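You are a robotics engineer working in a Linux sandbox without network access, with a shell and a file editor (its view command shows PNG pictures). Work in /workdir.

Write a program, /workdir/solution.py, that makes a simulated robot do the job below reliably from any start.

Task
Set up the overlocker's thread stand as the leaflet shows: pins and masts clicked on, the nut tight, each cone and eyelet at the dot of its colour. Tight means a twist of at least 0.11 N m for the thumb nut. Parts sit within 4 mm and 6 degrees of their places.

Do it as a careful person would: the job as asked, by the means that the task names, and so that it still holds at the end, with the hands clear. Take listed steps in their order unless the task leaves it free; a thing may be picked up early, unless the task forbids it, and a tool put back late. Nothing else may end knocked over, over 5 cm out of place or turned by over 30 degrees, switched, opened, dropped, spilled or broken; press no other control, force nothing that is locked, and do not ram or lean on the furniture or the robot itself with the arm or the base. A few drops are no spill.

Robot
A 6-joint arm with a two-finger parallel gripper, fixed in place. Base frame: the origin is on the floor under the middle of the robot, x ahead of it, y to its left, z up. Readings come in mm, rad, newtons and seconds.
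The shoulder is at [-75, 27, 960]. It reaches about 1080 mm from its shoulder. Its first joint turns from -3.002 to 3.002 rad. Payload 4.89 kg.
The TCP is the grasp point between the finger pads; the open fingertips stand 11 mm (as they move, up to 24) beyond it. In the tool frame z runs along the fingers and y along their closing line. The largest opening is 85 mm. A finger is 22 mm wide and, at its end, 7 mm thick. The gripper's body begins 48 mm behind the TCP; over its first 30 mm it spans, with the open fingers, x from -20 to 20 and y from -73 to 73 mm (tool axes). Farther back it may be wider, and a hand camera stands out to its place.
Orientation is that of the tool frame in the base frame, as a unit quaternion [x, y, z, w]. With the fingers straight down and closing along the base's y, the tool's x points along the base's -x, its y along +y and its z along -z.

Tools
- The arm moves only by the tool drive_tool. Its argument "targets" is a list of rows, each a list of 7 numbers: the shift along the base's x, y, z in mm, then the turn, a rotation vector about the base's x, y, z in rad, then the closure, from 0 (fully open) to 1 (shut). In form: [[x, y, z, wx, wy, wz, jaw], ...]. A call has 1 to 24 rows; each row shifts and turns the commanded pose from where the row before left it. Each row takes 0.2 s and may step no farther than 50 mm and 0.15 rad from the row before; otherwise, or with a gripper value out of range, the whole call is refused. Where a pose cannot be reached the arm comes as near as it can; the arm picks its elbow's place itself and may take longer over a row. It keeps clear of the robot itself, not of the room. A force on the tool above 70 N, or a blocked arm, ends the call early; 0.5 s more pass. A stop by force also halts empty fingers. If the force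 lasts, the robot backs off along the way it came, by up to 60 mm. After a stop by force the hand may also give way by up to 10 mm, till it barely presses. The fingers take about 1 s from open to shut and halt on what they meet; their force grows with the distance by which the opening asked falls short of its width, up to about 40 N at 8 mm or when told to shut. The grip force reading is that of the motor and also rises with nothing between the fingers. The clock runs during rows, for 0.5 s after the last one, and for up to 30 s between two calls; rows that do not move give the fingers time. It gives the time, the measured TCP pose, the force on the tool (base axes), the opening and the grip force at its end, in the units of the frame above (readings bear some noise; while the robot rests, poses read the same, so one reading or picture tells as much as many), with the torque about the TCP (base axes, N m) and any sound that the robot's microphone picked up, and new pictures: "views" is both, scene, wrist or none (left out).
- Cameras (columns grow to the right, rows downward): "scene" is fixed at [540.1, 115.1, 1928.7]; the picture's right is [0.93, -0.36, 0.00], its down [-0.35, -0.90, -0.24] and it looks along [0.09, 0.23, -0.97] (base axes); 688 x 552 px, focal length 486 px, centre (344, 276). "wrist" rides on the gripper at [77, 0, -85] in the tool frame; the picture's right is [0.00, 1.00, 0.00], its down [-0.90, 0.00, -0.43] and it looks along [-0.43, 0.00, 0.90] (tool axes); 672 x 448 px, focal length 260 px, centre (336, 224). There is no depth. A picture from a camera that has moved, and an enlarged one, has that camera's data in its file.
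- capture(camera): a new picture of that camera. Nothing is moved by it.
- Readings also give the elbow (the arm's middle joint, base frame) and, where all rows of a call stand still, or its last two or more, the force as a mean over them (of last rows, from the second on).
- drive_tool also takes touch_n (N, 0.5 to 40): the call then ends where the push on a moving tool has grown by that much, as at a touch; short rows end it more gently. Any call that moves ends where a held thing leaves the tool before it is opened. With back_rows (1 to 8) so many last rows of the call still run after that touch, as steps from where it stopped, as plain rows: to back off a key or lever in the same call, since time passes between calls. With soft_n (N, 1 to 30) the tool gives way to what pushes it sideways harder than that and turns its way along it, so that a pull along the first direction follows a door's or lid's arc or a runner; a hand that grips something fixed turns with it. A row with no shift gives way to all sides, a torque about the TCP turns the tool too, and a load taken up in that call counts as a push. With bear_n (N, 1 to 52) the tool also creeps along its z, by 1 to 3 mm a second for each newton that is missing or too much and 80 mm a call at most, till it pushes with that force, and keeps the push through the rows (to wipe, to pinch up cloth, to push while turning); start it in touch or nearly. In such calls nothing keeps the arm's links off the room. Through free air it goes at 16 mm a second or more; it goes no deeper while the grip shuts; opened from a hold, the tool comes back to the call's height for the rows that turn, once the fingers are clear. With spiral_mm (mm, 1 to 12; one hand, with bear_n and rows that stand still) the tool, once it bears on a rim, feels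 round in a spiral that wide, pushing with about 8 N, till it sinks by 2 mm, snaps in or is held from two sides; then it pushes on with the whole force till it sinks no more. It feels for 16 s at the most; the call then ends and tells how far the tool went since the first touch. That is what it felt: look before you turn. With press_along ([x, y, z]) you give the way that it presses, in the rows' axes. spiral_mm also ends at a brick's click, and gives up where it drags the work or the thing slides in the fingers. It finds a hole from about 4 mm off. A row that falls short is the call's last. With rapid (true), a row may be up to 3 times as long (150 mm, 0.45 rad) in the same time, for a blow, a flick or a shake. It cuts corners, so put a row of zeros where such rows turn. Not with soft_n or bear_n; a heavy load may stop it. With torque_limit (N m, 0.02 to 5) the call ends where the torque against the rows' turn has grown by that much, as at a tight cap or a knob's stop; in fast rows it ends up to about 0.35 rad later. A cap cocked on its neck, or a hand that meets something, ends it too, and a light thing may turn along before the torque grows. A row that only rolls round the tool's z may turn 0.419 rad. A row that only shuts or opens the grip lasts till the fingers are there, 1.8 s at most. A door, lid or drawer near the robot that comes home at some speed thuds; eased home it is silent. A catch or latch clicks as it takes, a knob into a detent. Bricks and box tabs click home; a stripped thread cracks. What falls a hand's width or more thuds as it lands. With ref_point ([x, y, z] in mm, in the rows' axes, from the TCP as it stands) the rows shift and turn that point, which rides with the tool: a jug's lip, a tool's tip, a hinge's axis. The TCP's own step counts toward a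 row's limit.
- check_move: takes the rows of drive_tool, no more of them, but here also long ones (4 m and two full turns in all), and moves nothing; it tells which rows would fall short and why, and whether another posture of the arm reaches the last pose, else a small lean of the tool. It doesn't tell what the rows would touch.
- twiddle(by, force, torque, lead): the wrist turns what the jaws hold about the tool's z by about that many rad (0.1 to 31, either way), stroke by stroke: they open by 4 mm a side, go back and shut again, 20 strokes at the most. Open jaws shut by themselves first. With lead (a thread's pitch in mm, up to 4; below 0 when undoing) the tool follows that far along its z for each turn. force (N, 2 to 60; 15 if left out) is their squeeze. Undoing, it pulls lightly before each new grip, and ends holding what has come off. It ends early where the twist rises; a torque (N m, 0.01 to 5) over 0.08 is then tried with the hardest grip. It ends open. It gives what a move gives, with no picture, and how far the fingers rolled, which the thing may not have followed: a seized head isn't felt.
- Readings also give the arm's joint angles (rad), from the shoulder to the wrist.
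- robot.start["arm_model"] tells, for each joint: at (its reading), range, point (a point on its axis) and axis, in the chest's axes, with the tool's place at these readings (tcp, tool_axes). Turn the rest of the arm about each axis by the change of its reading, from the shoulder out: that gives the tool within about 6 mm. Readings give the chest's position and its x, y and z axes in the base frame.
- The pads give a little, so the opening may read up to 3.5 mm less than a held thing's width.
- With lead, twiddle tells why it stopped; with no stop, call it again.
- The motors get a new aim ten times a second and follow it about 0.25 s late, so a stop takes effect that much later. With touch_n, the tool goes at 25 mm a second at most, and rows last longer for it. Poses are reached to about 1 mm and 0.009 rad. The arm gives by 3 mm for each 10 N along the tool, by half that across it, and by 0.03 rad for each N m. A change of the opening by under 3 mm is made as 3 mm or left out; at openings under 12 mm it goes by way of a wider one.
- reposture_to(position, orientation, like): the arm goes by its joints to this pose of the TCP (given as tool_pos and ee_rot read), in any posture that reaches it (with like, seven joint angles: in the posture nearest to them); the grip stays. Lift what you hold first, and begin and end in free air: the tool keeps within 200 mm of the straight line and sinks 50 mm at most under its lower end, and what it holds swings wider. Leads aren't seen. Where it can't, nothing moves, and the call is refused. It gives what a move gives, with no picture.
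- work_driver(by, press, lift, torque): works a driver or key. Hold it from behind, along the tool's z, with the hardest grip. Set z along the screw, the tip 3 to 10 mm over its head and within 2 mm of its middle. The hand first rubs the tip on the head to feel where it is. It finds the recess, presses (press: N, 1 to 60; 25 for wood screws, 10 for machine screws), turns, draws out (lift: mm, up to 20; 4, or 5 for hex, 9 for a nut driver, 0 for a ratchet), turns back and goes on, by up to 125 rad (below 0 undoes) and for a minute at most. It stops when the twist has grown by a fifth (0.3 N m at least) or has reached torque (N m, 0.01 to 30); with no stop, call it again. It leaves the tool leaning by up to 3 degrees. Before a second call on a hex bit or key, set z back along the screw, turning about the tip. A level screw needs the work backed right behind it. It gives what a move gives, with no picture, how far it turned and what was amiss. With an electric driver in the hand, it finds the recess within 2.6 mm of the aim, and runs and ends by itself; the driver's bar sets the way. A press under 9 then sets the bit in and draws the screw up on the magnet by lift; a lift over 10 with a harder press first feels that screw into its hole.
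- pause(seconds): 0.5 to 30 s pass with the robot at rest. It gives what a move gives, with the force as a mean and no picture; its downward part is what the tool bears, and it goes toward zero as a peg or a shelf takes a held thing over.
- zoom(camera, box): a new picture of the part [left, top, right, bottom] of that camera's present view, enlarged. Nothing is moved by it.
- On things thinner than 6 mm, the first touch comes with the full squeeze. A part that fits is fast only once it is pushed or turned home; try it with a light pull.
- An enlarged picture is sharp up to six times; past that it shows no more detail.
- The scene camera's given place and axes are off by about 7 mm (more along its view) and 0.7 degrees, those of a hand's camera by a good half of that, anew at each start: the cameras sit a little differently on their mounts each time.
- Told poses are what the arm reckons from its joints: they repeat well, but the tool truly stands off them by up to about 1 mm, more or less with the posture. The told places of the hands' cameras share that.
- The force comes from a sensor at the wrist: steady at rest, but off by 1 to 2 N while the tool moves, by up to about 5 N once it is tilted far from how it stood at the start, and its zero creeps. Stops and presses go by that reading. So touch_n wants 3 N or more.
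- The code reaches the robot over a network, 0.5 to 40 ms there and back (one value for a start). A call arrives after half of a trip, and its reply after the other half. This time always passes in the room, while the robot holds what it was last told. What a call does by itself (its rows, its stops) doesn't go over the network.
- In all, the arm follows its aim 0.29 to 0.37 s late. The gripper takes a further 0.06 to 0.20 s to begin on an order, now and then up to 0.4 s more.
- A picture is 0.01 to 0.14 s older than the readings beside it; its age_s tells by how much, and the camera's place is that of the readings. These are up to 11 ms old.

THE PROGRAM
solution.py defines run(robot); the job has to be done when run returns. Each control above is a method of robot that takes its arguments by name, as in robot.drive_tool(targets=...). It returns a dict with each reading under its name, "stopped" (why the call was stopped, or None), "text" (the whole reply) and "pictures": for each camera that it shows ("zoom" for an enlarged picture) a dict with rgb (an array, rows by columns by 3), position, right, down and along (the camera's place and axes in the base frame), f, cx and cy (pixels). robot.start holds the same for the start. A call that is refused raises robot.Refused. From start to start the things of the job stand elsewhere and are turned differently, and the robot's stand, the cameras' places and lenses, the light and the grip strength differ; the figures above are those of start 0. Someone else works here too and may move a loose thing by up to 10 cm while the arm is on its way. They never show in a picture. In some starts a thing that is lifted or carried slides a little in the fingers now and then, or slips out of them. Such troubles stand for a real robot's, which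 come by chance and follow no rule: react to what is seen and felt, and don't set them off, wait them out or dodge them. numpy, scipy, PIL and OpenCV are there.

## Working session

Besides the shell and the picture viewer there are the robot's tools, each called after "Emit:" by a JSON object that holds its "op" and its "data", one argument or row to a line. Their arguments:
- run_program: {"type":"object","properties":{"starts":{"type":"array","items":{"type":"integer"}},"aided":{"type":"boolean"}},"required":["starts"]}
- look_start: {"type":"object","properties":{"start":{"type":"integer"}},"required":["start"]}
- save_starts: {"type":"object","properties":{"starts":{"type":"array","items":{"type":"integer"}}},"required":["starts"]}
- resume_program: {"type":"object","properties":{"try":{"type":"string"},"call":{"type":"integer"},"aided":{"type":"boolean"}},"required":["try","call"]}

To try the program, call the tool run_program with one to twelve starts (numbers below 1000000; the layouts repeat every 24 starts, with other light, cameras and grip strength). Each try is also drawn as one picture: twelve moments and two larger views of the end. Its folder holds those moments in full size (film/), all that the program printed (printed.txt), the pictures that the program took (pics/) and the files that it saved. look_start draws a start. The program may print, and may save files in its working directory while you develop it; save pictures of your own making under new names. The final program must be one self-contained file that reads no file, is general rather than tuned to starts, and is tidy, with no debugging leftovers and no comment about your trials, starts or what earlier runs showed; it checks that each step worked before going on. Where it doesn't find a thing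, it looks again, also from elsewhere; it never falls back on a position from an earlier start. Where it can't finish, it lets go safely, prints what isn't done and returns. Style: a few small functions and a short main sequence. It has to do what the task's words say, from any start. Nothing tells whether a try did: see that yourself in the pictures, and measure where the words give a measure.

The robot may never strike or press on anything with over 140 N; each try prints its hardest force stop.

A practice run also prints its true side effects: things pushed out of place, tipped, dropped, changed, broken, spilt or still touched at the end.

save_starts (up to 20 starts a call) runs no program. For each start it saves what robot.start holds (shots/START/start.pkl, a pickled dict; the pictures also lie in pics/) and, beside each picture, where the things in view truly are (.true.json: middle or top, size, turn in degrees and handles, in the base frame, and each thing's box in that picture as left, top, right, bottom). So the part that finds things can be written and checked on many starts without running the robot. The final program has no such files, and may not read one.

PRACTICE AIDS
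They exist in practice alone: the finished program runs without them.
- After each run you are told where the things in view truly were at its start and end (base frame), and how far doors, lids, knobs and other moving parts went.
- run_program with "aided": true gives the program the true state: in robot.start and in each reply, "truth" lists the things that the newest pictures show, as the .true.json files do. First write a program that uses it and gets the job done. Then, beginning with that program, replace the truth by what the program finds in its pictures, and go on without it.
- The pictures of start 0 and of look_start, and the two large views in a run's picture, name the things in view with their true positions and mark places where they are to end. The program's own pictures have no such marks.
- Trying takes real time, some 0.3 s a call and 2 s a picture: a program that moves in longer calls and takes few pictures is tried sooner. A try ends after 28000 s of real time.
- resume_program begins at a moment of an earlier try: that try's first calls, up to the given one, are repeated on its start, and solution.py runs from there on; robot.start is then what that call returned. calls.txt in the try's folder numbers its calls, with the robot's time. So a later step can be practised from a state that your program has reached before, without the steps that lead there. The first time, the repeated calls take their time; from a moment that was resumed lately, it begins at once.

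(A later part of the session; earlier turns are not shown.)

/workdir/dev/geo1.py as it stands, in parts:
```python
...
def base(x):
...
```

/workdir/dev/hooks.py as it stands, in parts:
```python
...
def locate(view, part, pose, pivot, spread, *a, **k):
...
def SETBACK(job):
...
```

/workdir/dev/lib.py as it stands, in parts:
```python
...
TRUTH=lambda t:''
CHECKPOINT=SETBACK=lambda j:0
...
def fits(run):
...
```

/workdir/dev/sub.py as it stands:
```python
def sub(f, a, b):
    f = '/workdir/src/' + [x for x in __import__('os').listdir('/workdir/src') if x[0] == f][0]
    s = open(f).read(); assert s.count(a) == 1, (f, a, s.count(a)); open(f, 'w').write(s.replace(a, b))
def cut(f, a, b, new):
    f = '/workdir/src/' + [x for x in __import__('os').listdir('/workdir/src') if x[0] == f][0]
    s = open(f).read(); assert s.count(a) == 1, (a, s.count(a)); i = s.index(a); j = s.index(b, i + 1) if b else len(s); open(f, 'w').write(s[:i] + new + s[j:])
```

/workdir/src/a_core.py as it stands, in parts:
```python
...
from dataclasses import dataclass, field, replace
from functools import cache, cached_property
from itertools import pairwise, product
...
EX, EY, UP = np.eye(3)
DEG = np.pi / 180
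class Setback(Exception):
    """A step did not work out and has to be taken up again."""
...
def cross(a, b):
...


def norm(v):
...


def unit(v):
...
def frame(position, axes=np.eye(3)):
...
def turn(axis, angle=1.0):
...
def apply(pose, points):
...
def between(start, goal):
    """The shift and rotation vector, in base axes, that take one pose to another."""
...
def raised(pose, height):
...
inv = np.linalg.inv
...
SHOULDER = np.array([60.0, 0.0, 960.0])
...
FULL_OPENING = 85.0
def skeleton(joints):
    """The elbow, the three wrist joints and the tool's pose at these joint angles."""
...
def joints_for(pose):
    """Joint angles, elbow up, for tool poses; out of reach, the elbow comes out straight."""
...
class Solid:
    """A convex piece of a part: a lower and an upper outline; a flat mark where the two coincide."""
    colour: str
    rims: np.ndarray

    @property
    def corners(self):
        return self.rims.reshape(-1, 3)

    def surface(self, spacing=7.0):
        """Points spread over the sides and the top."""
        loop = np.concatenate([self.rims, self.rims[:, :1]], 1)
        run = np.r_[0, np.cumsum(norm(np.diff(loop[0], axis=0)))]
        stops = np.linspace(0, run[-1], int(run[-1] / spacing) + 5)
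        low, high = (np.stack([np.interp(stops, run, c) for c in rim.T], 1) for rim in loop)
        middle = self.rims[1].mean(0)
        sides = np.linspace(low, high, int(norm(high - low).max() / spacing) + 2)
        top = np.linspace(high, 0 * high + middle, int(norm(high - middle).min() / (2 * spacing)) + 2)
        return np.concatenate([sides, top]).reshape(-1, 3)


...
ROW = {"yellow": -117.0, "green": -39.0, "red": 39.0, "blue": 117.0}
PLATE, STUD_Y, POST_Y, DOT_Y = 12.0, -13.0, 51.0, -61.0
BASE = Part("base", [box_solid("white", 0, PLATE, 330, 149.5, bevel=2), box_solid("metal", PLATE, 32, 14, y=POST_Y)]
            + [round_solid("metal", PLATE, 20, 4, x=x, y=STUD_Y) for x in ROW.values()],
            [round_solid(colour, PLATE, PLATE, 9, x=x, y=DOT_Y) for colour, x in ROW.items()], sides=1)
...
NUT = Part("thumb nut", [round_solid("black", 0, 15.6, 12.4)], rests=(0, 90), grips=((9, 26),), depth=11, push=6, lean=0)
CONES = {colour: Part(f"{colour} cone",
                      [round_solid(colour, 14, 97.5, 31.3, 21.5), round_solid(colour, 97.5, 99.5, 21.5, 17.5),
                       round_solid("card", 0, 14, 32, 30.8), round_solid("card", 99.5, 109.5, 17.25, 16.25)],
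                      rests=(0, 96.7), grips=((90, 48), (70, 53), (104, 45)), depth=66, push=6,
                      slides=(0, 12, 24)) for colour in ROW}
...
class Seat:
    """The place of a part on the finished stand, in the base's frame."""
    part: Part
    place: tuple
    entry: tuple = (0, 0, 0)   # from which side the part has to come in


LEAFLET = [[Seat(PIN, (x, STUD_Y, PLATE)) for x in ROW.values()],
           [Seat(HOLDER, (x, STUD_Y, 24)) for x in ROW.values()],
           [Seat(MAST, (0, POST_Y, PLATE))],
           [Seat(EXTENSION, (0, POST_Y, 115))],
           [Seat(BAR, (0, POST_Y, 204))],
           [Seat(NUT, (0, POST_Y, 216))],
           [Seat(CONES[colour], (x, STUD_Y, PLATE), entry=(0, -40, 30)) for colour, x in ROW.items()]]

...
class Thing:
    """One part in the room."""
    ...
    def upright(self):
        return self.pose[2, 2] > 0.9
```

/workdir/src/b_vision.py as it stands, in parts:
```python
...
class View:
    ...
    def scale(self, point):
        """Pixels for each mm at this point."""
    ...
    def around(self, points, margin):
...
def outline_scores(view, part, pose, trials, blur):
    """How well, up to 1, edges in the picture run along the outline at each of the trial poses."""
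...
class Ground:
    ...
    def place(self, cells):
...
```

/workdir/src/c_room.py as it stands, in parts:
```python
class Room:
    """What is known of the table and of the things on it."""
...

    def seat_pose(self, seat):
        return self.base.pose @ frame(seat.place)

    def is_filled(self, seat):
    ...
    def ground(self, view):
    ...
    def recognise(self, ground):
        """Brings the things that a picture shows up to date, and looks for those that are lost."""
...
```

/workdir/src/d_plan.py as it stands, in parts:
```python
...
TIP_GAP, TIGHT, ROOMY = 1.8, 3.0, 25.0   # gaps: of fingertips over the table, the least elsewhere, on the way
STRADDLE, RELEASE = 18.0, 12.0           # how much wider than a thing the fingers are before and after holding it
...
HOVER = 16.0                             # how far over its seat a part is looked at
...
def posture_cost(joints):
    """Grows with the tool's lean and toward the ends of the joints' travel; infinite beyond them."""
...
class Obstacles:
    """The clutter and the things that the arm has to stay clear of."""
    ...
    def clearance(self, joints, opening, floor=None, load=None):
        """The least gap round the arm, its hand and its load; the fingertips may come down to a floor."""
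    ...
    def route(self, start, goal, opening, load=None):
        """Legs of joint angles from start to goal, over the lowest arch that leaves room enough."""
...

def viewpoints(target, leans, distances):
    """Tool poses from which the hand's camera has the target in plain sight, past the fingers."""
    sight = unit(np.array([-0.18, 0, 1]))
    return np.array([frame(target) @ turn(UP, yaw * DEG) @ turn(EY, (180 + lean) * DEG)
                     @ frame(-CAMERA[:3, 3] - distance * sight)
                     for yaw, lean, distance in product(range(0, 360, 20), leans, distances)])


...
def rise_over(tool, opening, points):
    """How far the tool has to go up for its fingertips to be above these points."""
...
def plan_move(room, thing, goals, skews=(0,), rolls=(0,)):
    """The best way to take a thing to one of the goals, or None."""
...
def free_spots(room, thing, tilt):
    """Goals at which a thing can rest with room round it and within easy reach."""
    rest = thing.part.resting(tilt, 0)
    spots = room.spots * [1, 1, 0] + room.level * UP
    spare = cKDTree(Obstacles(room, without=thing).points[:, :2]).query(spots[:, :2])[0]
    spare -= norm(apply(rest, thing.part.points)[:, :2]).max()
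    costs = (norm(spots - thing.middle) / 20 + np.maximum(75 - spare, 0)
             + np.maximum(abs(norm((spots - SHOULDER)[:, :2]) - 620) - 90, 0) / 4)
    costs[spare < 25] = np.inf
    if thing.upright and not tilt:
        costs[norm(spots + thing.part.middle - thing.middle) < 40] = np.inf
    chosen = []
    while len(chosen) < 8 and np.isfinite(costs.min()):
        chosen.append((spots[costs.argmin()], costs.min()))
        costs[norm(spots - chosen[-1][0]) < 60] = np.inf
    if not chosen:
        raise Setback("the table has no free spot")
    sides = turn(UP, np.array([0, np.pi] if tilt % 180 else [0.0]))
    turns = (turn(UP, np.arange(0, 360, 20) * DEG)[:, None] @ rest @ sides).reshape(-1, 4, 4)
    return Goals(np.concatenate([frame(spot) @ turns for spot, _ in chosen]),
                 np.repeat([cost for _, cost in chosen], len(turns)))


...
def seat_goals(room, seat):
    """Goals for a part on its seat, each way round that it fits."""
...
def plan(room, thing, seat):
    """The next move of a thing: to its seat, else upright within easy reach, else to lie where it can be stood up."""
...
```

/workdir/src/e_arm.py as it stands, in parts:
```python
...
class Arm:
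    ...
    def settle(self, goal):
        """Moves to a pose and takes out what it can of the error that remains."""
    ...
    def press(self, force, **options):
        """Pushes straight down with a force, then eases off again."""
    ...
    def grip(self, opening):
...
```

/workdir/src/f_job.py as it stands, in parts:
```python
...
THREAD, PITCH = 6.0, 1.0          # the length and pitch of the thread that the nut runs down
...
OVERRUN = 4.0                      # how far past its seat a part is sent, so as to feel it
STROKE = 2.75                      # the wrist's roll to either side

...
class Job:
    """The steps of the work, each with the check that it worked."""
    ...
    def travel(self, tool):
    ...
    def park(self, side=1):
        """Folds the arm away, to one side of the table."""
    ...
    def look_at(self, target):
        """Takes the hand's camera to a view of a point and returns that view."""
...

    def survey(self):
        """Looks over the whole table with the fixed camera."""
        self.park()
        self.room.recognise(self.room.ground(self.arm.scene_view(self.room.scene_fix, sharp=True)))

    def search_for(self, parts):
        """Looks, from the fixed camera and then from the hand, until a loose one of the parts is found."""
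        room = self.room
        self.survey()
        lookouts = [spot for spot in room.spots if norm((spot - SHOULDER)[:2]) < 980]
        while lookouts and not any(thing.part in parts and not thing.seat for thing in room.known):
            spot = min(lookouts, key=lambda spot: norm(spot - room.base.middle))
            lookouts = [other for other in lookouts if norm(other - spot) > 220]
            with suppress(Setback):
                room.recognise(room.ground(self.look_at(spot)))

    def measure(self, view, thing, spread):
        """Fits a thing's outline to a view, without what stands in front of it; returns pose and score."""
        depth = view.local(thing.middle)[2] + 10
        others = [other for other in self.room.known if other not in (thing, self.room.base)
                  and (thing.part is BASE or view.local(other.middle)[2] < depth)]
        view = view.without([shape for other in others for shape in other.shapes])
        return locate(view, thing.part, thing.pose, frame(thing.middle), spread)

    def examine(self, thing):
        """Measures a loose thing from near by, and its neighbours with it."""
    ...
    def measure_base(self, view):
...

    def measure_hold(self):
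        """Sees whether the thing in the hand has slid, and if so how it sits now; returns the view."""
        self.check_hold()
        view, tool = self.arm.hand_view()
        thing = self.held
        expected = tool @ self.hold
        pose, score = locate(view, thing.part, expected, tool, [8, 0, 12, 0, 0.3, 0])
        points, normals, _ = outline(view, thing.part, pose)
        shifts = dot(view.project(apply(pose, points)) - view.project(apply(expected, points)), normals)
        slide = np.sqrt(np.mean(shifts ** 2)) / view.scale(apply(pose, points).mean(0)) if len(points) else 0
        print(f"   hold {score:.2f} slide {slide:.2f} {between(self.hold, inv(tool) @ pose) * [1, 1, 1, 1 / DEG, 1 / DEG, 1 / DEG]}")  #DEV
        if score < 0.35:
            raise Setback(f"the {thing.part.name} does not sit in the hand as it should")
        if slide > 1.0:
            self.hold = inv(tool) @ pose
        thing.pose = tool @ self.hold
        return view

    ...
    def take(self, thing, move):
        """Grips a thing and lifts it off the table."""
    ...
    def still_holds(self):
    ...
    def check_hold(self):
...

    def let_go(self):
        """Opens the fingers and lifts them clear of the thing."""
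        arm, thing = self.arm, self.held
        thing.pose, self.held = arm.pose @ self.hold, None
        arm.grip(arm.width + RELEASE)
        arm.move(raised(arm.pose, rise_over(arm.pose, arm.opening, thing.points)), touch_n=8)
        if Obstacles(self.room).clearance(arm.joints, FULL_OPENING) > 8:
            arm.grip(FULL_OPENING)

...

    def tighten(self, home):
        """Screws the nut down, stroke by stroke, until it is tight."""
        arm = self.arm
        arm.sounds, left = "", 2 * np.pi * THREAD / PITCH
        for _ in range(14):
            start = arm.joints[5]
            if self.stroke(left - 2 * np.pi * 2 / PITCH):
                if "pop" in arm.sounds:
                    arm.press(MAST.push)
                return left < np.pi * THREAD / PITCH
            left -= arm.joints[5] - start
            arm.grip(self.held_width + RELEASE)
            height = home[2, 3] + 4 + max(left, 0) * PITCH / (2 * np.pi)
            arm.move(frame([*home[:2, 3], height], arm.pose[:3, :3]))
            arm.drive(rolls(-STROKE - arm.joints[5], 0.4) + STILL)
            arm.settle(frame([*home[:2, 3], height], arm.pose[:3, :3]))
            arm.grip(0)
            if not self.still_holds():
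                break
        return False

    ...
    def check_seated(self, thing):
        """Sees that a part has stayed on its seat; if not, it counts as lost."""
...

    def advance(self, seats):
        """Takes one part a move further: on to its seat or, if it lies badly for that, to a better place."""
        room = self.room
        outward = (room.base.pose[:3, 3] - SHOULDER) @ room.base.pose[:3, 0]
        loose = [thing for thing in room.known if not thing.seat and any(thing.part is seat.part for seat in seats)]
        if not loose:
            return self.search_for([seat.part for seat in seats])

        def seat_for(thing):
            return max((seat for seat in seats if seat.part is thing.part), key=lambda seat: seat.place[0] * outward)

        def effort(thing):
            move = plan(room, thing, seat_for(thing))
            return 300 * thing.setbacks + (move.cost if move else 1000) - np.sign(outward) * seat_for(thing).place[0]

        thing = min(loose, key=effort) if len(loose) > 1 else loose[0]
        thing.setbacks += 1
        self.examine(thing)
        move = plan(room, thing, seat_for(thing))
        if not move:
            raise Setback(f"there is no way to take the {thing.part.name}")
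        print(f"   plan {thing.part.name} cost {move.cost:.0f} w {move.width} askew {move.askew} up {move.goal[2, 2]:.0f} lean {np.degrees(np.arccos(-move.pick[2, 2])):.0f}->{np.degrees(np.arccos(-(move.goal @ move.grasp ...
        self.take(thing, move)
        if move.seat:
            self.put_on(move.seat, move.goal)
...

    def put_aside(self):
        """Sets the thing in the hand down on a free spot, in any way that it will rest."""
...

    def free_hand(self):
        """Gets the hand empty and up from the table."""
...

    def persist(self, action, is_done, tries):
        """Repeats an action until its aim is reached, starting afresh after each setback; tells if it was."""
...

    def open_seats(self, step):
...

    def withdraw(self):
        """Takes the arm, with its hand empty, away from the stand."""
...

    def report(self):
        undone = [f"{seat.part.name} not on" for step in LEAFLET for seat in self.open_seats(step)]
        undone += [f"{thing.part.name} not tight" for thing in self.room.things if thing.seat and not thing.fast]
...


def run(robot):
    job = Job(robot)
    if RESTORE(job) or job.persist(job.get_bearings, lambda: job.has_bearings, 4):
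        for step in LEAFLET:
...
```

View /workdir/runs/024_start1/film.png

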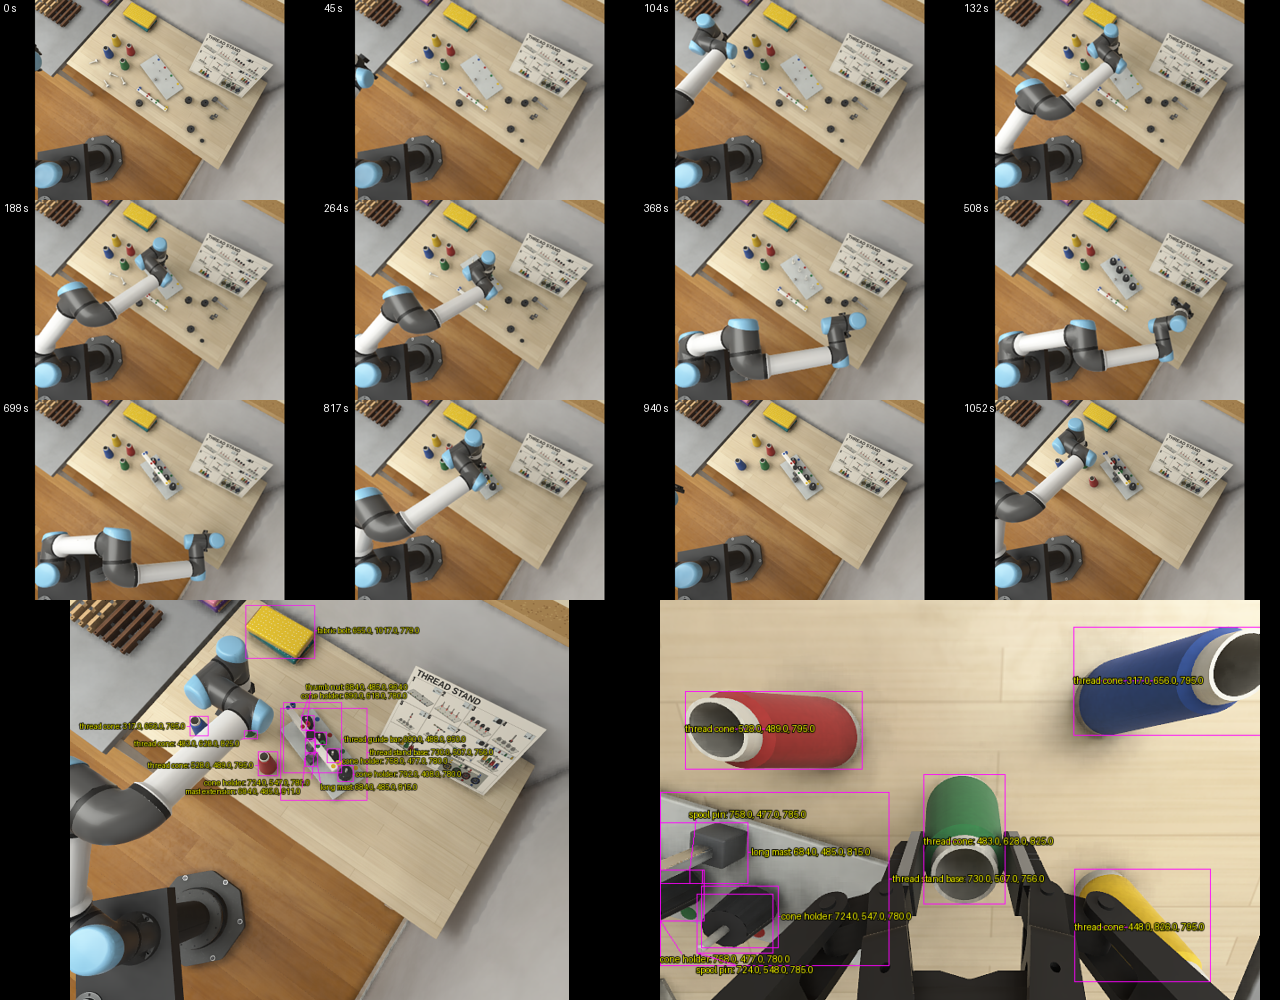

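```bash
cd /workdir && cat > dev/holds.py <<'E'
exec(open('/workdir/dev/lib.py').read())
def bbox_mid(part,pose):
    p=apply(pose,part.points); return (p.min(0)+p.max(0))/2, p[:,2].min(), p[:,2].max()
if __name__=='__main__':
  for run in sys.argv[1:]:
    print(run)
    for d in fits(run):
        if list(d['spread'])[:3]!=[8,0,12]: continue
        part=d['part']; e,lo,hi=bbox_mid(part,d['pose']); f,_,_=bbox_mid(part,d['out'][0])
        t=min(d['truth'],key=lambda t:norm(np.array(t['centre'])-e)); R=d['tool'][:3,:3]
        print(d['call'],part.name[:10].ljust(10),'lean %2.0f'%np.degrees(np.arccos(-R[2,2])),'true-exp(tool)',(np.array(t['centre'])-e)@R,'fit-exp',(f-e)@R,'rot %.1f'%(between(inv(d['tool'])@d['pose'],inv(d['tool'])@d['out'][0])[4]/DEG),'tilt',t.get('tilt'),'exp tilt %.1f'%np.degrees(np.arccos(min(1,d['pose'][2,2]))),'dz',np.array(t['foot_top_z'])-[lo,hi],os.path.basename(d['file'])[:4])
E
python3 dev/holds.py 024_start1 024_start7
```

```text
024_start1
34 spool pin  lean 49 true-exp(tool) [ 0.5  -0.53  1.37] fit-exp [-1.25 -0.    5.37] rot -4.0 tilt 1 exp tilt 0.0 dz [-1.22 -0.32] 042_
50 spool pin  lean  1 true-exp(tool) [-1.64 -0.52  0.29] fit-exp [-0.39  0.   -0.1 ] rot -0.5 tilt 0 exp tilt 0.5 dz [-0.26 -0.32] 062_
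70 spool pin  lean 60 true-exp(tool) [ 0.18  0.83 -0.43] fit-exp [-3.7  -0.   10.29] rot -0.1 tilt 1 exp tilt 0.0 dz [0.4  0.34] 087_
86 spool pin  lean  1 true-exp(tool) [-1.35 -0.15  0.06] fit-exp [-0.89 -0.    0.44] rot -0.1 tilt 0 exp tilt 0.7 dz [-1.05 -0.07] 106_
109 spool pin  lean 70 true-exp(tool) [ 0.21  0.   -0.31] fit-exp [-2.54  0.    3.96] rot -2.9 tilt 0 exp tilt 0.3 dz [0.35 0.26] 132_
125 spool pin  lean  1 true-exp(tool) [-1.96 -0.32  0.11] fit-exp [-0.82  0.   -0.05] rot -0.4 tilt 0 exp tilt 0.4 dz [-0.1  -0.14] 150_
145 spool pin  lean  6 true-exp(tool) [-4.03 -2.    4.82] fit-exp [0.15 0.   0.69] rot -0.5 tilt 98 exp tilt 98.7 dz [-10.55   1.87] 172_
160 spool pin  lean 55 true-exp(tool) [-1.26 -0.1   0.35] fit-exp [-1.49 -0.    1.44] rot -2.1 tilt 0 exp tilt 0.0 dz [0.86 0.79] 189_
176 spool pin  lean  0 true-exp(tool) [-1.85  0.47  0.24] fit-exp [-0.4   0.   -0.62] rot -0.9 tilt 0 exp tilt 0.3 dz [-0.18 -0.29] 207_
198 cone holde lean nan true-exp(tool) [-2.22 -0.46 -0.19] fit-exp [-0.65  0.    0.28] rot -0.3 tilt 1 exp tilt 0.0 dz [-0.81  0.16] 230_
218 cone holde lean  1 true-exp(tool) [-0.49 -0.5  -0.08] fit-exp [-0.34  0.    0.26] rot -0.8 tilt 0 exp tilt 0.5 dz [0.01 0.16] 252_
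226 cone holde lean nan true-exp(tool) [-1.43 -0.53  0.26] fit-exp [-0.34 -0.    0.26] rot -0.9 tilt 0 exp tilt 0.0 dz [-0.33 -0.2 ] 260_
245 cone holde lean nan true-exp(tool) [-1.28  0.16  0.31] fit-exp [-0.48  0.    0.26] rot -0.9 tilt 0 exp tilt 0.0 dz [-0.41 -0.21] 281_
265 cone holde lean 15 true-exp(tool) [-1.91 -0.11  1.17] fit-exp [-0.85 -0.    0.24] rot -0.3 tilt 0 exp tilt 0.0 dz [-0.72  0.45] 302_
285 long mast  lean 40 true-exp(tool) [-0.22 -0.25  4.29] fit-exp [-2.47 -0.01  1.37] rot -2.4 tilt 95 exp tilt 95.4 dz [-7.18  1.85] 323_
300 long mast  lean 50 true-exp(tool) [-0.21  0.37  0.19] fit-exp [-1.03  0.    1.12] rot -2.6 tilt 1 exp tilt 0.0 dz [0.63 0.45] 339_
316 long mast  lean  1 true-exp(tool) [0.1  0.87 0.5 ] fit-exp [-0.13  0.    0.11] rot 0.3 tilt 0 exp tilt 0.5 dz [-0.96 -1.05] 356_
339 mast exten lean 50 true-exp(tool) [2.05 0.57 2.58] fit-exp [0.86 0.   5.31] rot -1.9 tilt 0 exp tilt 0.0 dz [-3.18 -3.28] 380_
348 mast exten lean 48 true-exp(tool) [ 0.7   0.46 -1.1 ] fit-exp [-0.09 -0.    0.17] rot -0.0 tilt 2 exp tilt 0.7 dz [0.34 1.1 ] 390_
369 guide bar  lean  0 true-exp(tool) [1.21 2.12 4.09] fit-exp [ 1.13 -0.    3.24] rot 0.0 tilt 0 exp tilt 0.3 dz [-4.53 -4.64] 412_
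390 thumb nut  lean nan true-exp(tool) [-7.45 -4.86 40.52] fit-exp [-0.59  0.    1.21] rot 0.7 tilt 0 exp tilt 0.0 dz [-38.68 -42.46] 434_
496 blue cone  lean  1 true-exp(tool) [-1.49  0.07  0.69] fit-exp [-2.77  0.   -1.4 ] rot -3.1 tilt 0 exp tilt 0.6 dz [-0.91  0.54] 545_
518 red cone   lean  6 true-exp(tool) [-2.98  0.11  0.4 ] fit-exp [-3.07  0.   -2.46] rot -3.9 tilt 0 exp tilt 0.6 dz [-0.74  0.36] 568_
024_start7
35 spool pin  lean 50 true-exp(tool) [-0.53  0.61  0.17] fit-exp [-1.8  -0.    0.92] rot -0.9 tilt 0 exp tilt 0.4 dz [0.34 0.27] 044_
51 spool pin  lean  0 true-exp(tool) [0.78 1.33 0.49] fit-exp [ 0.37 -0.   -0.55] rot -0.6 tilt 0 exp tilt 0.2 dz [-0.48 -0.5 ] 064_
73 spool pin  lean 50 true-exp(tool) [1.15 0.93 0.71] fit-exp [-1.18  0.    2.39] rot -4.1 tilt 1 exp tilt 0.6 dz [-1.33 -0.35] 090_
89 spool pin  lean nan true-exp(tool) [0.5  0.28 0.17] fit-exp [ 0.84  0.   -1.41] rot -1.0 tilt 0 exp tilt 0.0 dz [-0.15 -0.21] 109_
126 spool pin  lean  2 true-exp(tool) [-2.05 -2.54  5.08] fit-exp [0.19 0.   1.63] rot -2.4 tilt 96 exp tilt 98.3 dz [-10.35   0.31] 150_
141 spool pin  lean 55 true-exp(tool) [1.22 0.49 3.36] fit-exp [-1.07 -0.    8.61] rot -6.4 tilt 5 exp tilt 0.4 dz [-3.89 -1.95] 167_
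157 spool pin  lean nan true-exp(tool) [ 0.7  -0.2  -0.05] fit-exp [ 0.24 -0.   -0.58] rot -0.5 tilt 0 exp tilt 0.0 dz [-0.9  -0.02] 184_
178 spool pin  lean 49 true-exp(tool) [-0.04  0.49  0.92] fit-exp [-2.2  -0.    4.05] rot -2.4 tilt 0 exp tilt 0.0 dz [-0.52  0.39] 207_
194 spool pin  lean  0 true-exp(tool) [-0.01  0.65  0.2 ] fit-exp [ 0.19  0.   -0.2 ] rot -0.5 tilt 0 exp tilt 0.4 dz [-0.19 -0.22] 225_
216 cone holde lean  0 true-exp(tool) [ 1.08  0.58 -0.02] fit-exp [-0.15  0.    0.56] rot -0.8 tilt 1 exp tilt 0.5 dz [-1.09  0.14] 249_
224 cone holde lean nan true-exp(tool) [0.27 0.59 0.52] fit-exp [-0.15 -0.    0.56] rot -0.8 tilt 1 exp tilt 0.0 dz [-0.62  0.58] 257_
245 cone holde lean nan true-exp(tool) [-0.1   0.3   0.48] fit-exp [-0.98 -0.    0.55] rot -0.9 tilt 0 exp tilt 0.0 dz [-0.54 -0.42] 280_
267 cone holde lean nan true-exp(tool) [0.84 0.49 0.28] fit-exp [-0.78  0.    0.53] rot -0.7 tilt 0 exp tilt 0.0 dz [-0.4  -0.15] 303_
288 cone holde lean  5 true-exp(tool) [ 0.95  0.46 -0.05] fit-exp [-0.07  0.    0.46] rot -0.6 tilt 0 exp tilt 0.4 dz [-0.13  0.05] 325_
309 long mast  lean 50 true-exp(tool) [ 1.2   0.61 -0.03] fit-exp [-1.24  0.    0.9 ] rot -1.7 tilt 0 exp tilt 0.0 dz [-0.34 -0.46] 347_
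344 long mast  lean nan true-exp(tool) [1.9  0.59 0.65] fit-exp [-0.12  0.    1.28] rot -0.1 tilt 0 exp tilt 0.0 dz [-0.11 -0.19] 384_
365 mast exten lean 50 true-exp(tool) [ 1.19  0.54 -0.45] fit-exp [-1.47 -0.    3.66] rot -1.1 tilt 0 exp tilt 0.0 dz [-0.59 -0.64] 407_/workdir/dev/holds.py:11: RuntimeWarning: invalid value encountered in arccos
  print(d['call'],part.name[:10].ljust(10),'lean %2.0f'%np.degrees(np.arccos(-R[2,2])),'true-exp(tool)',(np.array(t['centre'])-e)@R,'fit-exp',(f-e)@R,'rot %.1f'%(between(inv(d['tool'])@d['pose'],inv(d['tool'])@d['out'][0])[4]/DEG),'tilt',t.get('tilt'),'exp tilt %.1f'%np.degrees(np.arccos(min(1,d['pose'][2,2]))),'dz',np.array(t['foot_top_z'])-[lo,hi],os.path.basename(d['file'])[:4])
```

```bash
cd /workdir && cat > dev/holds2.py <<'E'
exec(open('/workdir/dev/holds.py').read().split("if __name__")[0])
for run in sys.argv[1:]:
    print(run)
    for d in fits(run):
        if list(d['spread'])[:3]!=[8,0,12] or d['pose'][2,2]<.9: continue
        part=d['part']; e,lo,hi=bbox_mid(part,d['pose']); tool=d['tool']
        t=min(d['truth'],key=lambda t:norm(np.array(t['centre'])-e)); R=tool[:3,:3]
        y=R[:,1]; x=unit(cross(y,UP)); piv=frame(apply(tool,np.array([0,0,12.]))[0],np.stack([x,y,cross(x,y)],1))
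        p1,s1=locate(d['view'],part,d['pose'],piv,[0,0,14,0,0,0]); p2,s2=locate(d['view'],part,d['pose'],piv,[0,0,14,0,0.25,0])
        s0=outline_scores(d['view'].around(apply(d['pose'],part.points),30),part,d['pose'],d['pose'][None],max(1,.35*d['view'].scale(e)))[0]
        print(d['call'],part.name[:10].ljust(10),'lean %2.0f'%np.degrees(np.arccos(min(1,-R[2,2]))),'true dz %.1f'%np.mean(np.array(t['foot_top_z'])-[lo,hi]),'tilt',t.get('tilt'),'| s0 %.2f | dz %.1f s %.2f | dz %.1f rot %.1f s %.2f | old s %.2f'%(s0,p1[2,3]-d['pose'][2,3],s1,p2[2,3]-d['pose'][2,3],between(d['pose'],p2)[3:]@y/DEG,s2,d['out'][1]))
E
python3 dev/holds2.py 024_start1 024_start7 2>&1 | grep -v Warn
```

```text
024_start1
34 spool pin  lean 49 true dz -0.8 tilt 1 | s0 0.65 | dz -1.1 s 0.82 | dz -1.4 rot -2.9 s 0.83 | old s 0.85
50 spool pin  lean  1 true dz -0.3 tilt 0 | s0 0.88 | dz 0.1 s 0.89 | dz 0.2 rot -0.6 s 0.90 | old s 0.90
70 spool pin  lean 60 true dz 0.4 tilt 1 | s0 0.26 | dz 2.2 s 0.71 | dz 2.6 rot 0.7 s 0.71 | old s 0.78
86 spool pin  lean  1 true dz -0.6 tilt 0 | s0 0.80 | dz 0.4 s 0.82 | dz 0.5 rot -0.8 s 0.87 | old s 0.86
109 spool pin  lean 70 true dz 0.3 tilt 0 | s0 0.42 | dz 2.1 s 0.88 | dz 2.3 rot 0.5 s 0.89 | old s 0.87
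125 spool pin  lean  1 true dz -0.1 tilt 0 | s0 0.75 | dz 0.5 s 0.83 | dz 0.8 rot -0.9 s 0.87 | old s 0.86
160 spool pin  lean 55 true dz 0.8 tilt 0 | s0 0.71 | dz 0.8 s 0.80 | dz 0.7 rot -2.3 s 0.82 | old s 0.79
176 spool pin  lean  0 true dz -0.2 tilt 0 | s0 0.81 | dz 0.4 s 0.84 | dz 0.6 rot -0.8 s 0.88 | old s 0.87
198 cone holde lean  0 true dz -0.3 tilt 1 | s0 0.90 | dz 0.2 s 0.90 | dz 0.1 rot -2.4 s 0.90 | old s 0.91
218 cone holde lean  1 true dz 0.1 tilt 0 | s0 0.86 | dz -0.0 s 0.86 | dz -0.1 rot -0.9 s 0.87 | old s 0.87
226 cone holde lean  0 true dz -0.3 tilt 0 | s0 0.86 | dz -0.1 s 0.86 | dz -0.1 rot -1.2 s 0.87 | old s 0.87
245 cone holde lean  0 true dz -0.3 tilt 0 | s0 0.87 | dz 0.1 s 0.87 | dz 0.0 rot -1.4 s 0.87 | old s 0.88
265 cone holde lean 15 true dz -0.1 tilt 0 | s0 0.78 | dz 0.4 s 0.83 | dz 0.6 rot 0.9 s 0.85 | old s 0.85
300 long mast  lean 50 true dz 0.5 tilt 1 | s0 0.88 | dz 0.6 s 0.93 | dz 0.1 rot -2.1 s 0.94 | old s 0.95
316 long mast  lean  1 true dz -1.0 tilt 0 | s0 0.93 | dz 0.1 s 0.94 | dz -0.1 rot -0.1 s 0.94 | old s 0.94
339 mast exten lean 50 true dz -3.2 tilt 0 | s0 0.43 | dz -2.7 s 0.86 | dz -3.3 rot -5.5 s 0.85 | old s 0.92
348 mast exten lean 48 true dz 0.7 tilt 2 | s0 0.92 | dz 0.0 s 0.92 | dz -0.0 rot -0.1 s 0.92 | old s 0.92
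369 guide bar  lean  0 true dz -4.6 tilt 0 | s0 0.44 | dz -4.6 s 0.87 | dz -5.0 rot -1.1 s 0.87 | old s 0.92
390 thumb nut  lean  0 true dz -40.6 tilt 0 | s0 0.93 | dz -0.6 s 0.90 | dz -1.0 rot -2.7 s 0.90 | old s 0.91
496 blue cone  lean  1 true dz -0.2 tilt 0 | s0 0.93 | dz 0.2 s 0.94 | dz 0.1 rot -1.6 s 0.95 | old s 0.95
518 red cone   lean  6 true dz -0.2 tilt 0 | s0 0.78 | dz 0.8 s 0.82 | dz 0.8 rot -1.9 s 0.84 | old s 0.84
024_start7
35 spool pin  lean 50 true dz 0.3 tilt 0 | s0 0.59 | dz 1.3 s 0.76 | dz 1.2 rot -1.3 s 0.76 | old s 0.76
51 spool pin  lean  0 true dz -0.5 tilt 0 | s0 0.93 | dz -0.3 s 0.93 | dz -0.3 rot -0.0 s 0.93 | old s 0.94
73 spool pin  lean 50 true dz -0.8 tilt 1 | s0 0.66 | dz 0.2 s 0.68 | dz -0.2 rot -4.2 s 0.68 | old s 0.69
89 spool pin  lean  0 true dz -0.2 tilt 0 | s0 0.90 | dz -0.2 s 0.90 | dz -0.2 rot 0.2 s 0.90 | old s 0.88
141 spool pin  lean 55 true dz -2.9 tilt 5 | s0 0.37 | dz -2.1 s 0.78 | dz -2.3 rot -5.3 s 0.83 | old s 0.86
157 spool pin  lean  0 true dz -0.5 tilt 0 | s0 0.93 | dz -0.0 s 0.92 | dz -0.0 rot -0.1 s 0.92 | old s 0.94
178 spool pin  lean 49 true dz -0.1 tilt 0 | s0 0.68 | dz 0.5 s 0.72 | dz 0.3 rot -2.5 s 0.76 | old s 0.73
194 spool pin  lean  0 true dz -0.2 tilt 0 | s0 0.93 | dz -0.4 s 0.93 | dz -0.3 rot -0.1 s 0.93 | old s 0.91
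216 cone holde lean  0 true dz -0.5 tilt 1 | s0 0.90 | dz -0.5 s 0.91 | dz -0.5 rot -0.6 s 0.91 | old s 0.91
224 cone holde lean  0 true dz -0.0 tilt 1 | s0 0.91 | dz -0.5 s 0.91 | dz -0.5 rot -0.6 s 0.91 | old s 0.91
245 cone holde lean  0 true dz -0.5 tilt 0 | s0 0.89 | dz 0.2 s 0.90 | dz 0.2 rot -5.1 s 0.90 | old s 0.91
267 cone holde lean  0 true dz -0.3 tilt 0 | s0 0.92 | dz 0.1 s 0.92 | dz 0.1 rot -4.5 s 0.92 | old s 0.92
288 cone holde lean  5 true dz -0.0 tilt 0 | s0 0.91 | dz -0.4 s 0.92 | dz -0.4 rot -0.7 s 0.92 | old s 0.92
309 long mast  lean 50 true dz -0.4 tilt 0 | s0 0.84 | dz 1.1 s 0.93 | dz 0.5 rot -1.8 s 0.94 | old s 0.94
344 long mast  lean  0 true dz -0.2 tilt 0 | s0 0.92 | dz -0.9 s 0.92 | dz -1.2 rot -0.1 s 0.92 | old s 0.92
365 mast exten lean 50 true dz -0.6 tilt 0 | s0 0.89 | dz 0.5 s 0.89 | dz -0.4 rot -6.6 s 0.95 | old s 0.93
```

```bash
cd /workdir && python3 - <<'E'
import sys; sys.path.insert(0,'dev')
from sub import *
sub('a','''    entry: tuple = (0, 0, 0)   # from which side the part has to come in
''','''    entries: tuple = ()   # where the way from above is barred: the sides from which the part may come in
''')
sub('a','''           [Seat(CONES[colour], (x, STUD_Y, PLATE), entry=(0, -40, 30)) for colour, x in ROW.items()]]''',
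'''           [Seat(CONES[colour], (x, STUD_Y, PLATE), ((0, -75, 20), (0, -40, 20), (195 - x, 0, 0), (-195 - x, 0, 0)))
            for colour, x in ROW.items()]]''')
sub('c','''    def seat_pose(self, seat):''','''    @property
    def loose(self):
        return [thing for thing in self.things if thing.pose is not None and not thing.seat]

    def seat_pose(self, seat):''')
sub('d','''

def viewpoints(''','''
    def way_in(self, start, pose, entries, opening, load):
        """Legs to a pose, the last of them straight along the best of some entries."""
        def room_along(leg):
            reached = np.isfinite(posture_cost(leg)).all()
            return min(12, *(self.clearance(joints, opening, load=load) for joints in leg[::2])) if reached else 0

        legs = [joints_for(frame(np.linspace(entry, 0 * entry, 41)) @ pose) for entry in entries]
        for room, leg in sorted(zip(map(room_along, legs), legs), key=lambda t: -t[0]):
            if room > TIGHT:
                with suppress(Setback):
                    return self.route(start, leg[0], opening, load) + [leg]
        raise Setback("the arm finds no clear way in")


def viewpoints(''')
cut('f','    def search_for','    def measure(','''    def search_for(self, part):
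        """Looks, from the fixed camera and then from the hand, until a loose part of this kind is found."""
        room = self.room
        self.survey(side=-1)
        lookouts = [spot for spot in room.spots if norm((spot - SHOULDER)[:2]) < 980]
        while not any(thing.part is part for thing in room.loose):
            if not lookouts:
                raise Setback(f"no {part.name} is to be seen")
            spot = min(lookouts, key=lambda spot: norm(spot - room.base.middle))
            lookouts = [other for other in lookouts if norm(other - spot) > 220]
            with suppress(Setback):
                room.recognise(room.ground(self.look_at(spot)))

''')
sub('f','''    def survey(self):
        """Looks over the whole table with the fixed camera."""
        self.park()
''','''    def survey(self, side=1):
        """Looks over the whole table with the fixed camera."""
        self.park(side)
''')
cut('f','    def measure_hold','    # ---','''    def measure_hold(self, view, tool):
        """Sees how far the upright thing in the hand has slid down between the fingers."""
        thing = self.held
        expected = tool @ self.hold
        thing.pose, score = locate(view, thing.part, expected, np.eye(4), [0, 0, 14, 0, 0, 0])
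        print(f"   hold {score:.2f} slide {thing.pose[2, 3] - expected[2, 3]:.1f} {TRUTH(thing)}")  #DEV
        if score < 0.4:
            raise Setback(f"the {thing.part.name} does not sit in the hand as it should")
        self.hold = inv(tool) @ thing.pose

''')
cut('f','    def let_go','    def tighten','''    def let_go(self, way_out=()):
        """Opens the fingers and takes them up and away from the thing."""
        arm, thing = self.arm, self.held
        thing.pose, self.held = arm.pose @ self.hold, None
        arm.grip(arm.width + RELEASE)
        arm.move(raised(arm.pose, rise_over(arm.pose, arm.opening, thing.points)), touch_n=8)
        for pose in way_out:
            arm.move(pose)
        if Obstacles(self.room).clearance(arm.joints, FULL_OPENING) > 8:
            arm.grip(FULL_OPENING)

    def set_down(self, goal):
        """Puts the thing in the hand on the table."""
        arm, thing = self.arm, self.held
        tool = goal @ inv(self.hold)
        self.travel(raised(tool, 25))
        if not arm.move(raised(tool, -15), touch_n=3):
            raise Setback(f"the {thing.part.name} did not come down on the table")
        print(f"   down {between(tool, arm.pose)[:3]}")  #DEV
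        self.check_hold()
        self.let_go()
        thing.pose = frame((thing.pose - goal)[:3, 3] * [1, 1, 0]) @ goal

    def approach(self, seat, hover):
        """Carries the part to a tool pose over its seat; returns the poses that lead back out from there."""
        if not seat.entries:
            self.travel(hover)
            return []
        entries = np.array(seat.entries) @ self.room.base.pose[:3, :3].T
        legs = Obstacles(self.room, self.held).way_in(self.arm.joints, hover, entries, self.arm.width, (seat.part, self.hold))
        self.arm.follow(legs)
        return [hover, skeleton(legs[-1][0])[-1]]

    def put_on(self, seat, goal):
        """Brings the part in the hand home on its seat and lets go of it."""
        arm, room, thing, part = self.arm, self.room, self.held, seat.part
        offset = inv(room.seat_pose(seat)) @ goal
        drop = part.depth - offset[2, 3]
        way_out = self.approach(seat, raised(goal, drop + HOVER) @ inv(self.hold))
        for attempt in range(3):
            self.check_hold()
            view, tool = arm.hand_view()
            self.measure_hold(view, tool)
            self.measure_base(view)
            home = room.seat_pose(seat) @ offset @ inv(self.hold)
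            arm.settle(raised(home, drop + 6))
            short = THREAD if part is NUT else OVERRUN if offset[2, 3] > 1 else 0
            if self.push_home(part, raised(home, short), feel=attempt > 0):
                thing.fast = part is not NUT or self.tighten(home)
                self.let_go(way_out)
                thing.seat, thing.pose = seat, room.seat_pose(seat)
                return self.check_seated(thing)
            self.check_hold()
            arm.move(raised(home, drop + HOVER))
        for pose in way_out:
            arm.move(pose)
        raise Setback(f"the {part.name} did not go home")

    def push_home(self, part, home, feel):
        """Lowers the part and pushes it, straight or feeling round for the hole; tells if it is home."""
        def is_home():
            return "snap" in arm.sounds if part.clicks else arm.pose[2, 3] < home[2, 3] + 2.5

        arm = self.arm
        arm.sounds = ""
        for _ in range(3):
            arm.move(raised(home, -OVERRUN), touch_n=4)
            touch = arm.pose[2, 3]
            print(f"   touch {between(home, arm.pose)[:3]} {arm.reading['ft_force']} {arm.reading['ft_torque']}")  #DEV
            if self.still_holds() and (part.clicks or not is_home()):
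                arm.press(part.push, **{"spiral_mm": 3} if feel else {})
                print(f"   pressed {between(home, arm.pose)[:3]} {arm.reading['ft_force']} {arm.sounds}")  #DEV
            if is_home() or arm.pose[2, 3] > touch - 3 or not self.still_holds():
                break
        return self.still_holds() and is_home()

''')
cut('f','    def advance','    def put_aside','''    def advance(self, seat):
        """Takes a part one move toward a seat: on to it, or to a better place, or its neighbour out of the way."""
        def effort(thing):
            move = plan(room, thing, seat)
            return 300 * thing.setbacks + (move.cost if move else 1000)

        room = self.room
        loose = [thing for thing in room.loose if thing.part is seat.part]
        if not loose:
            return self.search_for(seat.part)
        thing = min(loose, key=effort) if len(loose) > 1 else loose[0]
        thing.setbacks += 1
        self.examine(thing)
        move = plan(room, thing, seat)
        if not move:
            return self.make_room(thing)
        print(f"   plan {thing.part.name} cost {move.cost:.0f} w {move.width} askew {move.askew} up {move.goal[2, 2]:.0f} lean {np.degrees(np.arccos(-move.pick[2, 2])):.0f}->{np.degrees(np.arccos(-(move.goal @ move.grasp)[2, 2])):.0f} q {joints_for(move.pick)} -> {joints_for(move.goal @ move.grasp)}")  #DEV
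        self.take(thing, move)
        if move.seat:
            self.put_on(move.seat, move.goal)
        else:
            self.set_down(move.goal)
        thing.setbacks -= 1

    def make_room(self, thing):
        """Moves the nearest neighbour that can be taken away from a thing that cannot."""
        room, near = self.room, cKDTree(thing.points)
        gaps = {other: near.query(other.points)[0].min() for other in room.loose if other is not thing}
        for other in sorted((other for other in gaps if gaps[other] < 90), key=gaps.get):
            self.examine(other)
            move = plan_move(room, other, free_spots(room, other, other.tilt))
            if move:
                self.take(other, move)
                return self.set_down(move.goal)
        raise Setback(f"there is no way to take the {thing.part.name}")

''')
sub('a','''        return self.pose[2, 2] > 0.9
''','''        return self.pose[2, 2] > 0.9

    @property
    def tilt(self):
        """The tilt at which it rests."""
        return min(self.part.rests, key=lambda tilt: abs(np.cos(tilt * DEG) - self.pose[2, 2]))
''')
sub('d','''    if thing.upright and not tilt:
        costs[norm(spots + thing.part.middle - thing.middle) < 40] = np.inf
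''','''    if tilt == thing.tilt and tilt % 180 == 0:
        costs[norm((spots - thing.middle)[:, :2]) < 40] = np.inf
''')
cut('f','    def persist','    def withdraw','''    def persist(self, action, is_done):
        """Repeats an action until its aim is reached, starting afresh after each setback; tells if it was."""
        setbacks = 0
        for _ in range(MOST_MOVES):
            if is_done() or setbacks == MOST_SETBACKS:
                break
            try:
                if setbacks:
                    self.free_hand()
                    if self.has_bearings:
                        self.survey()
                CHECKPOINT(self)  #DEV
                action()
                setbacks = 0
            except (Setback, self.arm.robot.Refused) as setback:
                print(f"Setback: {setback}.")
                SETBACK(self)  #DEV
                setbacks += 1
        return is_done()

    def complete(self, step):
        """Fills the seats of one step of the leaflet, the farthest first; tells if all are filled."""
        room = self.room
        outward = (room.base.pose[:3, 3] - SHOULDER) @ room.base.pose[:3, 0]
        return all(self.persist(partial(self.advance, seat), partial(room.is_filled, seat))
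                   for seat in sorted(step, key=lambda seat: -seat.place[0] * outward))

''')
sub('f','for step in LEAFLET for seat in self.open_seats(step)]','for step in LEAFLET for seat in step if not self.room.is_filled(seat)]')
sub('f','lambda: job.has_bearings, 4)','lambda: job.has_bearings)')
sub('f','''STROKE = 2.75 ''','''MOST_MOVES, MOST_SETBACKS = 16, 6  # for one seat; setbacks in a row
STROKE = 2.75 ''')
sub('a','from functools import cache, cached_property','from functools import cache, cached_property, partial')
E
cat > dev/ts.py <<'E'
# cone seat + way in/out feasibility for synthetic base poses
exec(open('/workdir/dev/lib.py').read())
class FakeArm:
    def __init__(s): s.opening=s.width=85.; s.top=0
    def follow(s,legs): s.joints=legs[-1][-1]; s.top=max(skeleton(l)[-1][:,2,3].max() for l in legs)-740
    def hand_view(s): return None,None
def room_at(D,az,yaw):
    r=Room.__new__(Room); r.level=740.; r.clutter=np.zeros((0,3)); r.base=Thing(BASE,frame([60+D*np.cos(az*DEG),D*np.sin(az*DEG),740])@turn(UP,yaw*DEG)); r.things=[]
    r.centre=r.base.pose[:3,3]; return r
for D,az,yaw in [(839,37,116),(852,44,47),(794,35,122),(860,40,130),(850,40,110),(850,40,150),(850,40,-50),(640,-39,51)][int(sys.argv[1])::2]:
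  for side in (1,-1):
    r=room_at(D,az,yaw); out=[]; t0=time.time(); job=Job.__new__(Job); job.room=r; job.arm=FakeArm(); job.held=None
    outward=(r.base.pose[:3,3]-SHOULDER)@r.base.pose[:3,0]
    for step in LEAFLET:
        for seat in sorted(step,key=lambda s:-s.place[0]*outward):
            th=Thing(seat.part,frame([60+720*np.cos((az-30*side)*DEG),720*np.sin((az-30*side)*DEG),740])); r.things.append(th)
            if seat.entries:
              m=plan_move(r,th,seat_goals(r,seat))
              if not m: out.append('--')
              else:
                s=f"{m.cost:.0f}/{np.degrees(np.arccos(min(1,-m.pick[2,2]))):.0f}+{m.goal[2,3]-752:.0f}g{m.width}"
                job.held,job.hold,job.arm.width,job.arm.joints=th,inv(m.grasp),m.width,joints_for(raised(m.pick,30))
                try:
                    w=job.approach(seat,raised(m.goal,752+82-m.goal[2,3])@m.grasp); s+=f" {((w[1]-w[0])[:3,3]@r.base.pose[:3,:3]).round().astype(int)} top {job.arm.top:.0f}"
                    job.held=None; th.pose,th.seat=r.seat_pose(seat),seat; job.arm.joints=joints_for(w[1]); job.look_at(th.middle)
                except Setback as e: s+=' '+str(e)
                out.append(s+' |')
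            th.pose,th.seat=r.seat_pose(seat),seat
    print(D,az,yaw,side,' '.join(out),f'{time.time()-t0:.0f}s',flush=True)
E
python3 dev/ts.py 0 > /tmp/a.txt 2>&1 & python3 dev/ts.py 1 > /tmp/b.txt 2>&1; wait; cat /tmp/a.txt /tmp/b.txt
```

```text
839 37 116 1 118/0+24g45 [-312    0    0] top 204 | 109/5+24g45 [-234    0    0] top 204 | 88/10+12g45 [-156    0    0] top 204 | 32/20+0g53 [-78   0   0] top 168 | 27s
839 37 116 -1 118/0+24g45 [-312    0    0] top 410 | 109/5+24g45 [-234    0    0] top 412 | 88/10+12g45 [-156    0    0] top 414 | 32/20+0g53 [-78   0   0] top 335 | 28s
794 35 122 1 18/20+0g48 the arm finds no clear way in | 20/20+0g48 the arm finds no clear way in | 21/20+0g48 the arm finds no clear way in | 25/20+0g48 the arm finds no clear way in | 15s
794 35 122 -1 18/20+0g48 the arm finds no clear way in | 20/20+0g48 the arm finds no clear way in | 21/20+0g48 the arm finds no clear way in | 25/20+0g48 the arm finds no clear way in | 16s
850 40 110 1 154/5+24g45 [-312    0    0] top 204 | 118/0+24g45 [-234    0    0] top 204 | 61/20+0g53 the arm finds no clear way in | 24/20+0g48 [-78   0   0] top 189 | 25s
850 40 110 -1 154/5+24g45 [-312    0    0] top 407 | 118/0+24g45 [-234    0    0] top 408 | 61/20+0g53 the arm finds no clear way in | 24/20+0g48 [-78   0   0] top 415 | 26s
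850 40 -50 1 10/20+0g48 [  0 -75  20] top 209 | 15/20+0g48 [  0 -75  20] top 209 | 15/20+0g48 [  0 -75  20] top 209 | 15/20+0g48 [  0 -75  20] top 220 | 10s
850 40 -50 -1 10/20+0g48 [  0 -75  20] top 209 | 15/20+0g48 [  0 -75  20] top 209 | 15/20+0g48 [  0 -75  20] top 209 | 15/20+0g48 [  0 -75  20] top 209 | 10s
852 44 47 1 39/30+0g48 [  0 -40  20] top 208 | 16/20+0g48 [  0 -75  20] top 209 | 16/20+0g48 [  0 -75  20] top 209 | 16/20+0g48 [  0 -75  20] top 209 | 13s
852 44 47 -1 39/30+0g48 [  0 -40  20] top 358 | 16/20+0g48 [  0 -75  20] top 422 | 16/20+0g48 [  0 -75  20] top 407 | 16/20+0g48 [  0 -75  20] top 334 | 13s
860 40 130 1 45/5+0g53 the arm finds no clear way in | 118/0+24g45 the arm finds no clear way in | 118/0+24g45 the arm finds no clear way in | 46/5+0g53 the arm finds no clear way in | 27s
860 40 130 -1 45/5+0g53 the arm finds no clear way in | 118/0+24g45 the arm finds no clear way in | 118/0+24g45 the arm finds no clear way in | 46/5+0g53 the arm finds no clear way in | 26s
850 40 150 1 152/5+24g45 [312   0   0] top 406 | 118/0+24g45 [234   0   0] top 408 | 54/20+0g48 the arm finds no clear way in | 18/25+0g48 [78  0  0] top 419 | 26s
850 40 150 -1 152/5+24g45 [312   0   0] top 204 | 118/0+24g45 [234   0   0] top 204 | 54/20+0g48 the arm finds no clear way in | 18/25+0g48 [78  0  0] top 189 | 22s
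640 -39 51 1 18/20+0g48 [  0 -75  20] top 209 | 21/20+0g48 [  0 -75  20] top 209 | 23/20+0g48 [  0 -75  20] top 209 | 22/25+0g48 [  0 -75  20] top 209 | 15s
640 -39 51 -1 18/20+0g48 [  0 -75  20] top 209 | 21/20+0g48 [  0 -75  20] top 279 | 23/20+0g48 [  0 -75  20] top 279 | 22/25+0g48 [  0 -75  20] top 209 | 14s
```

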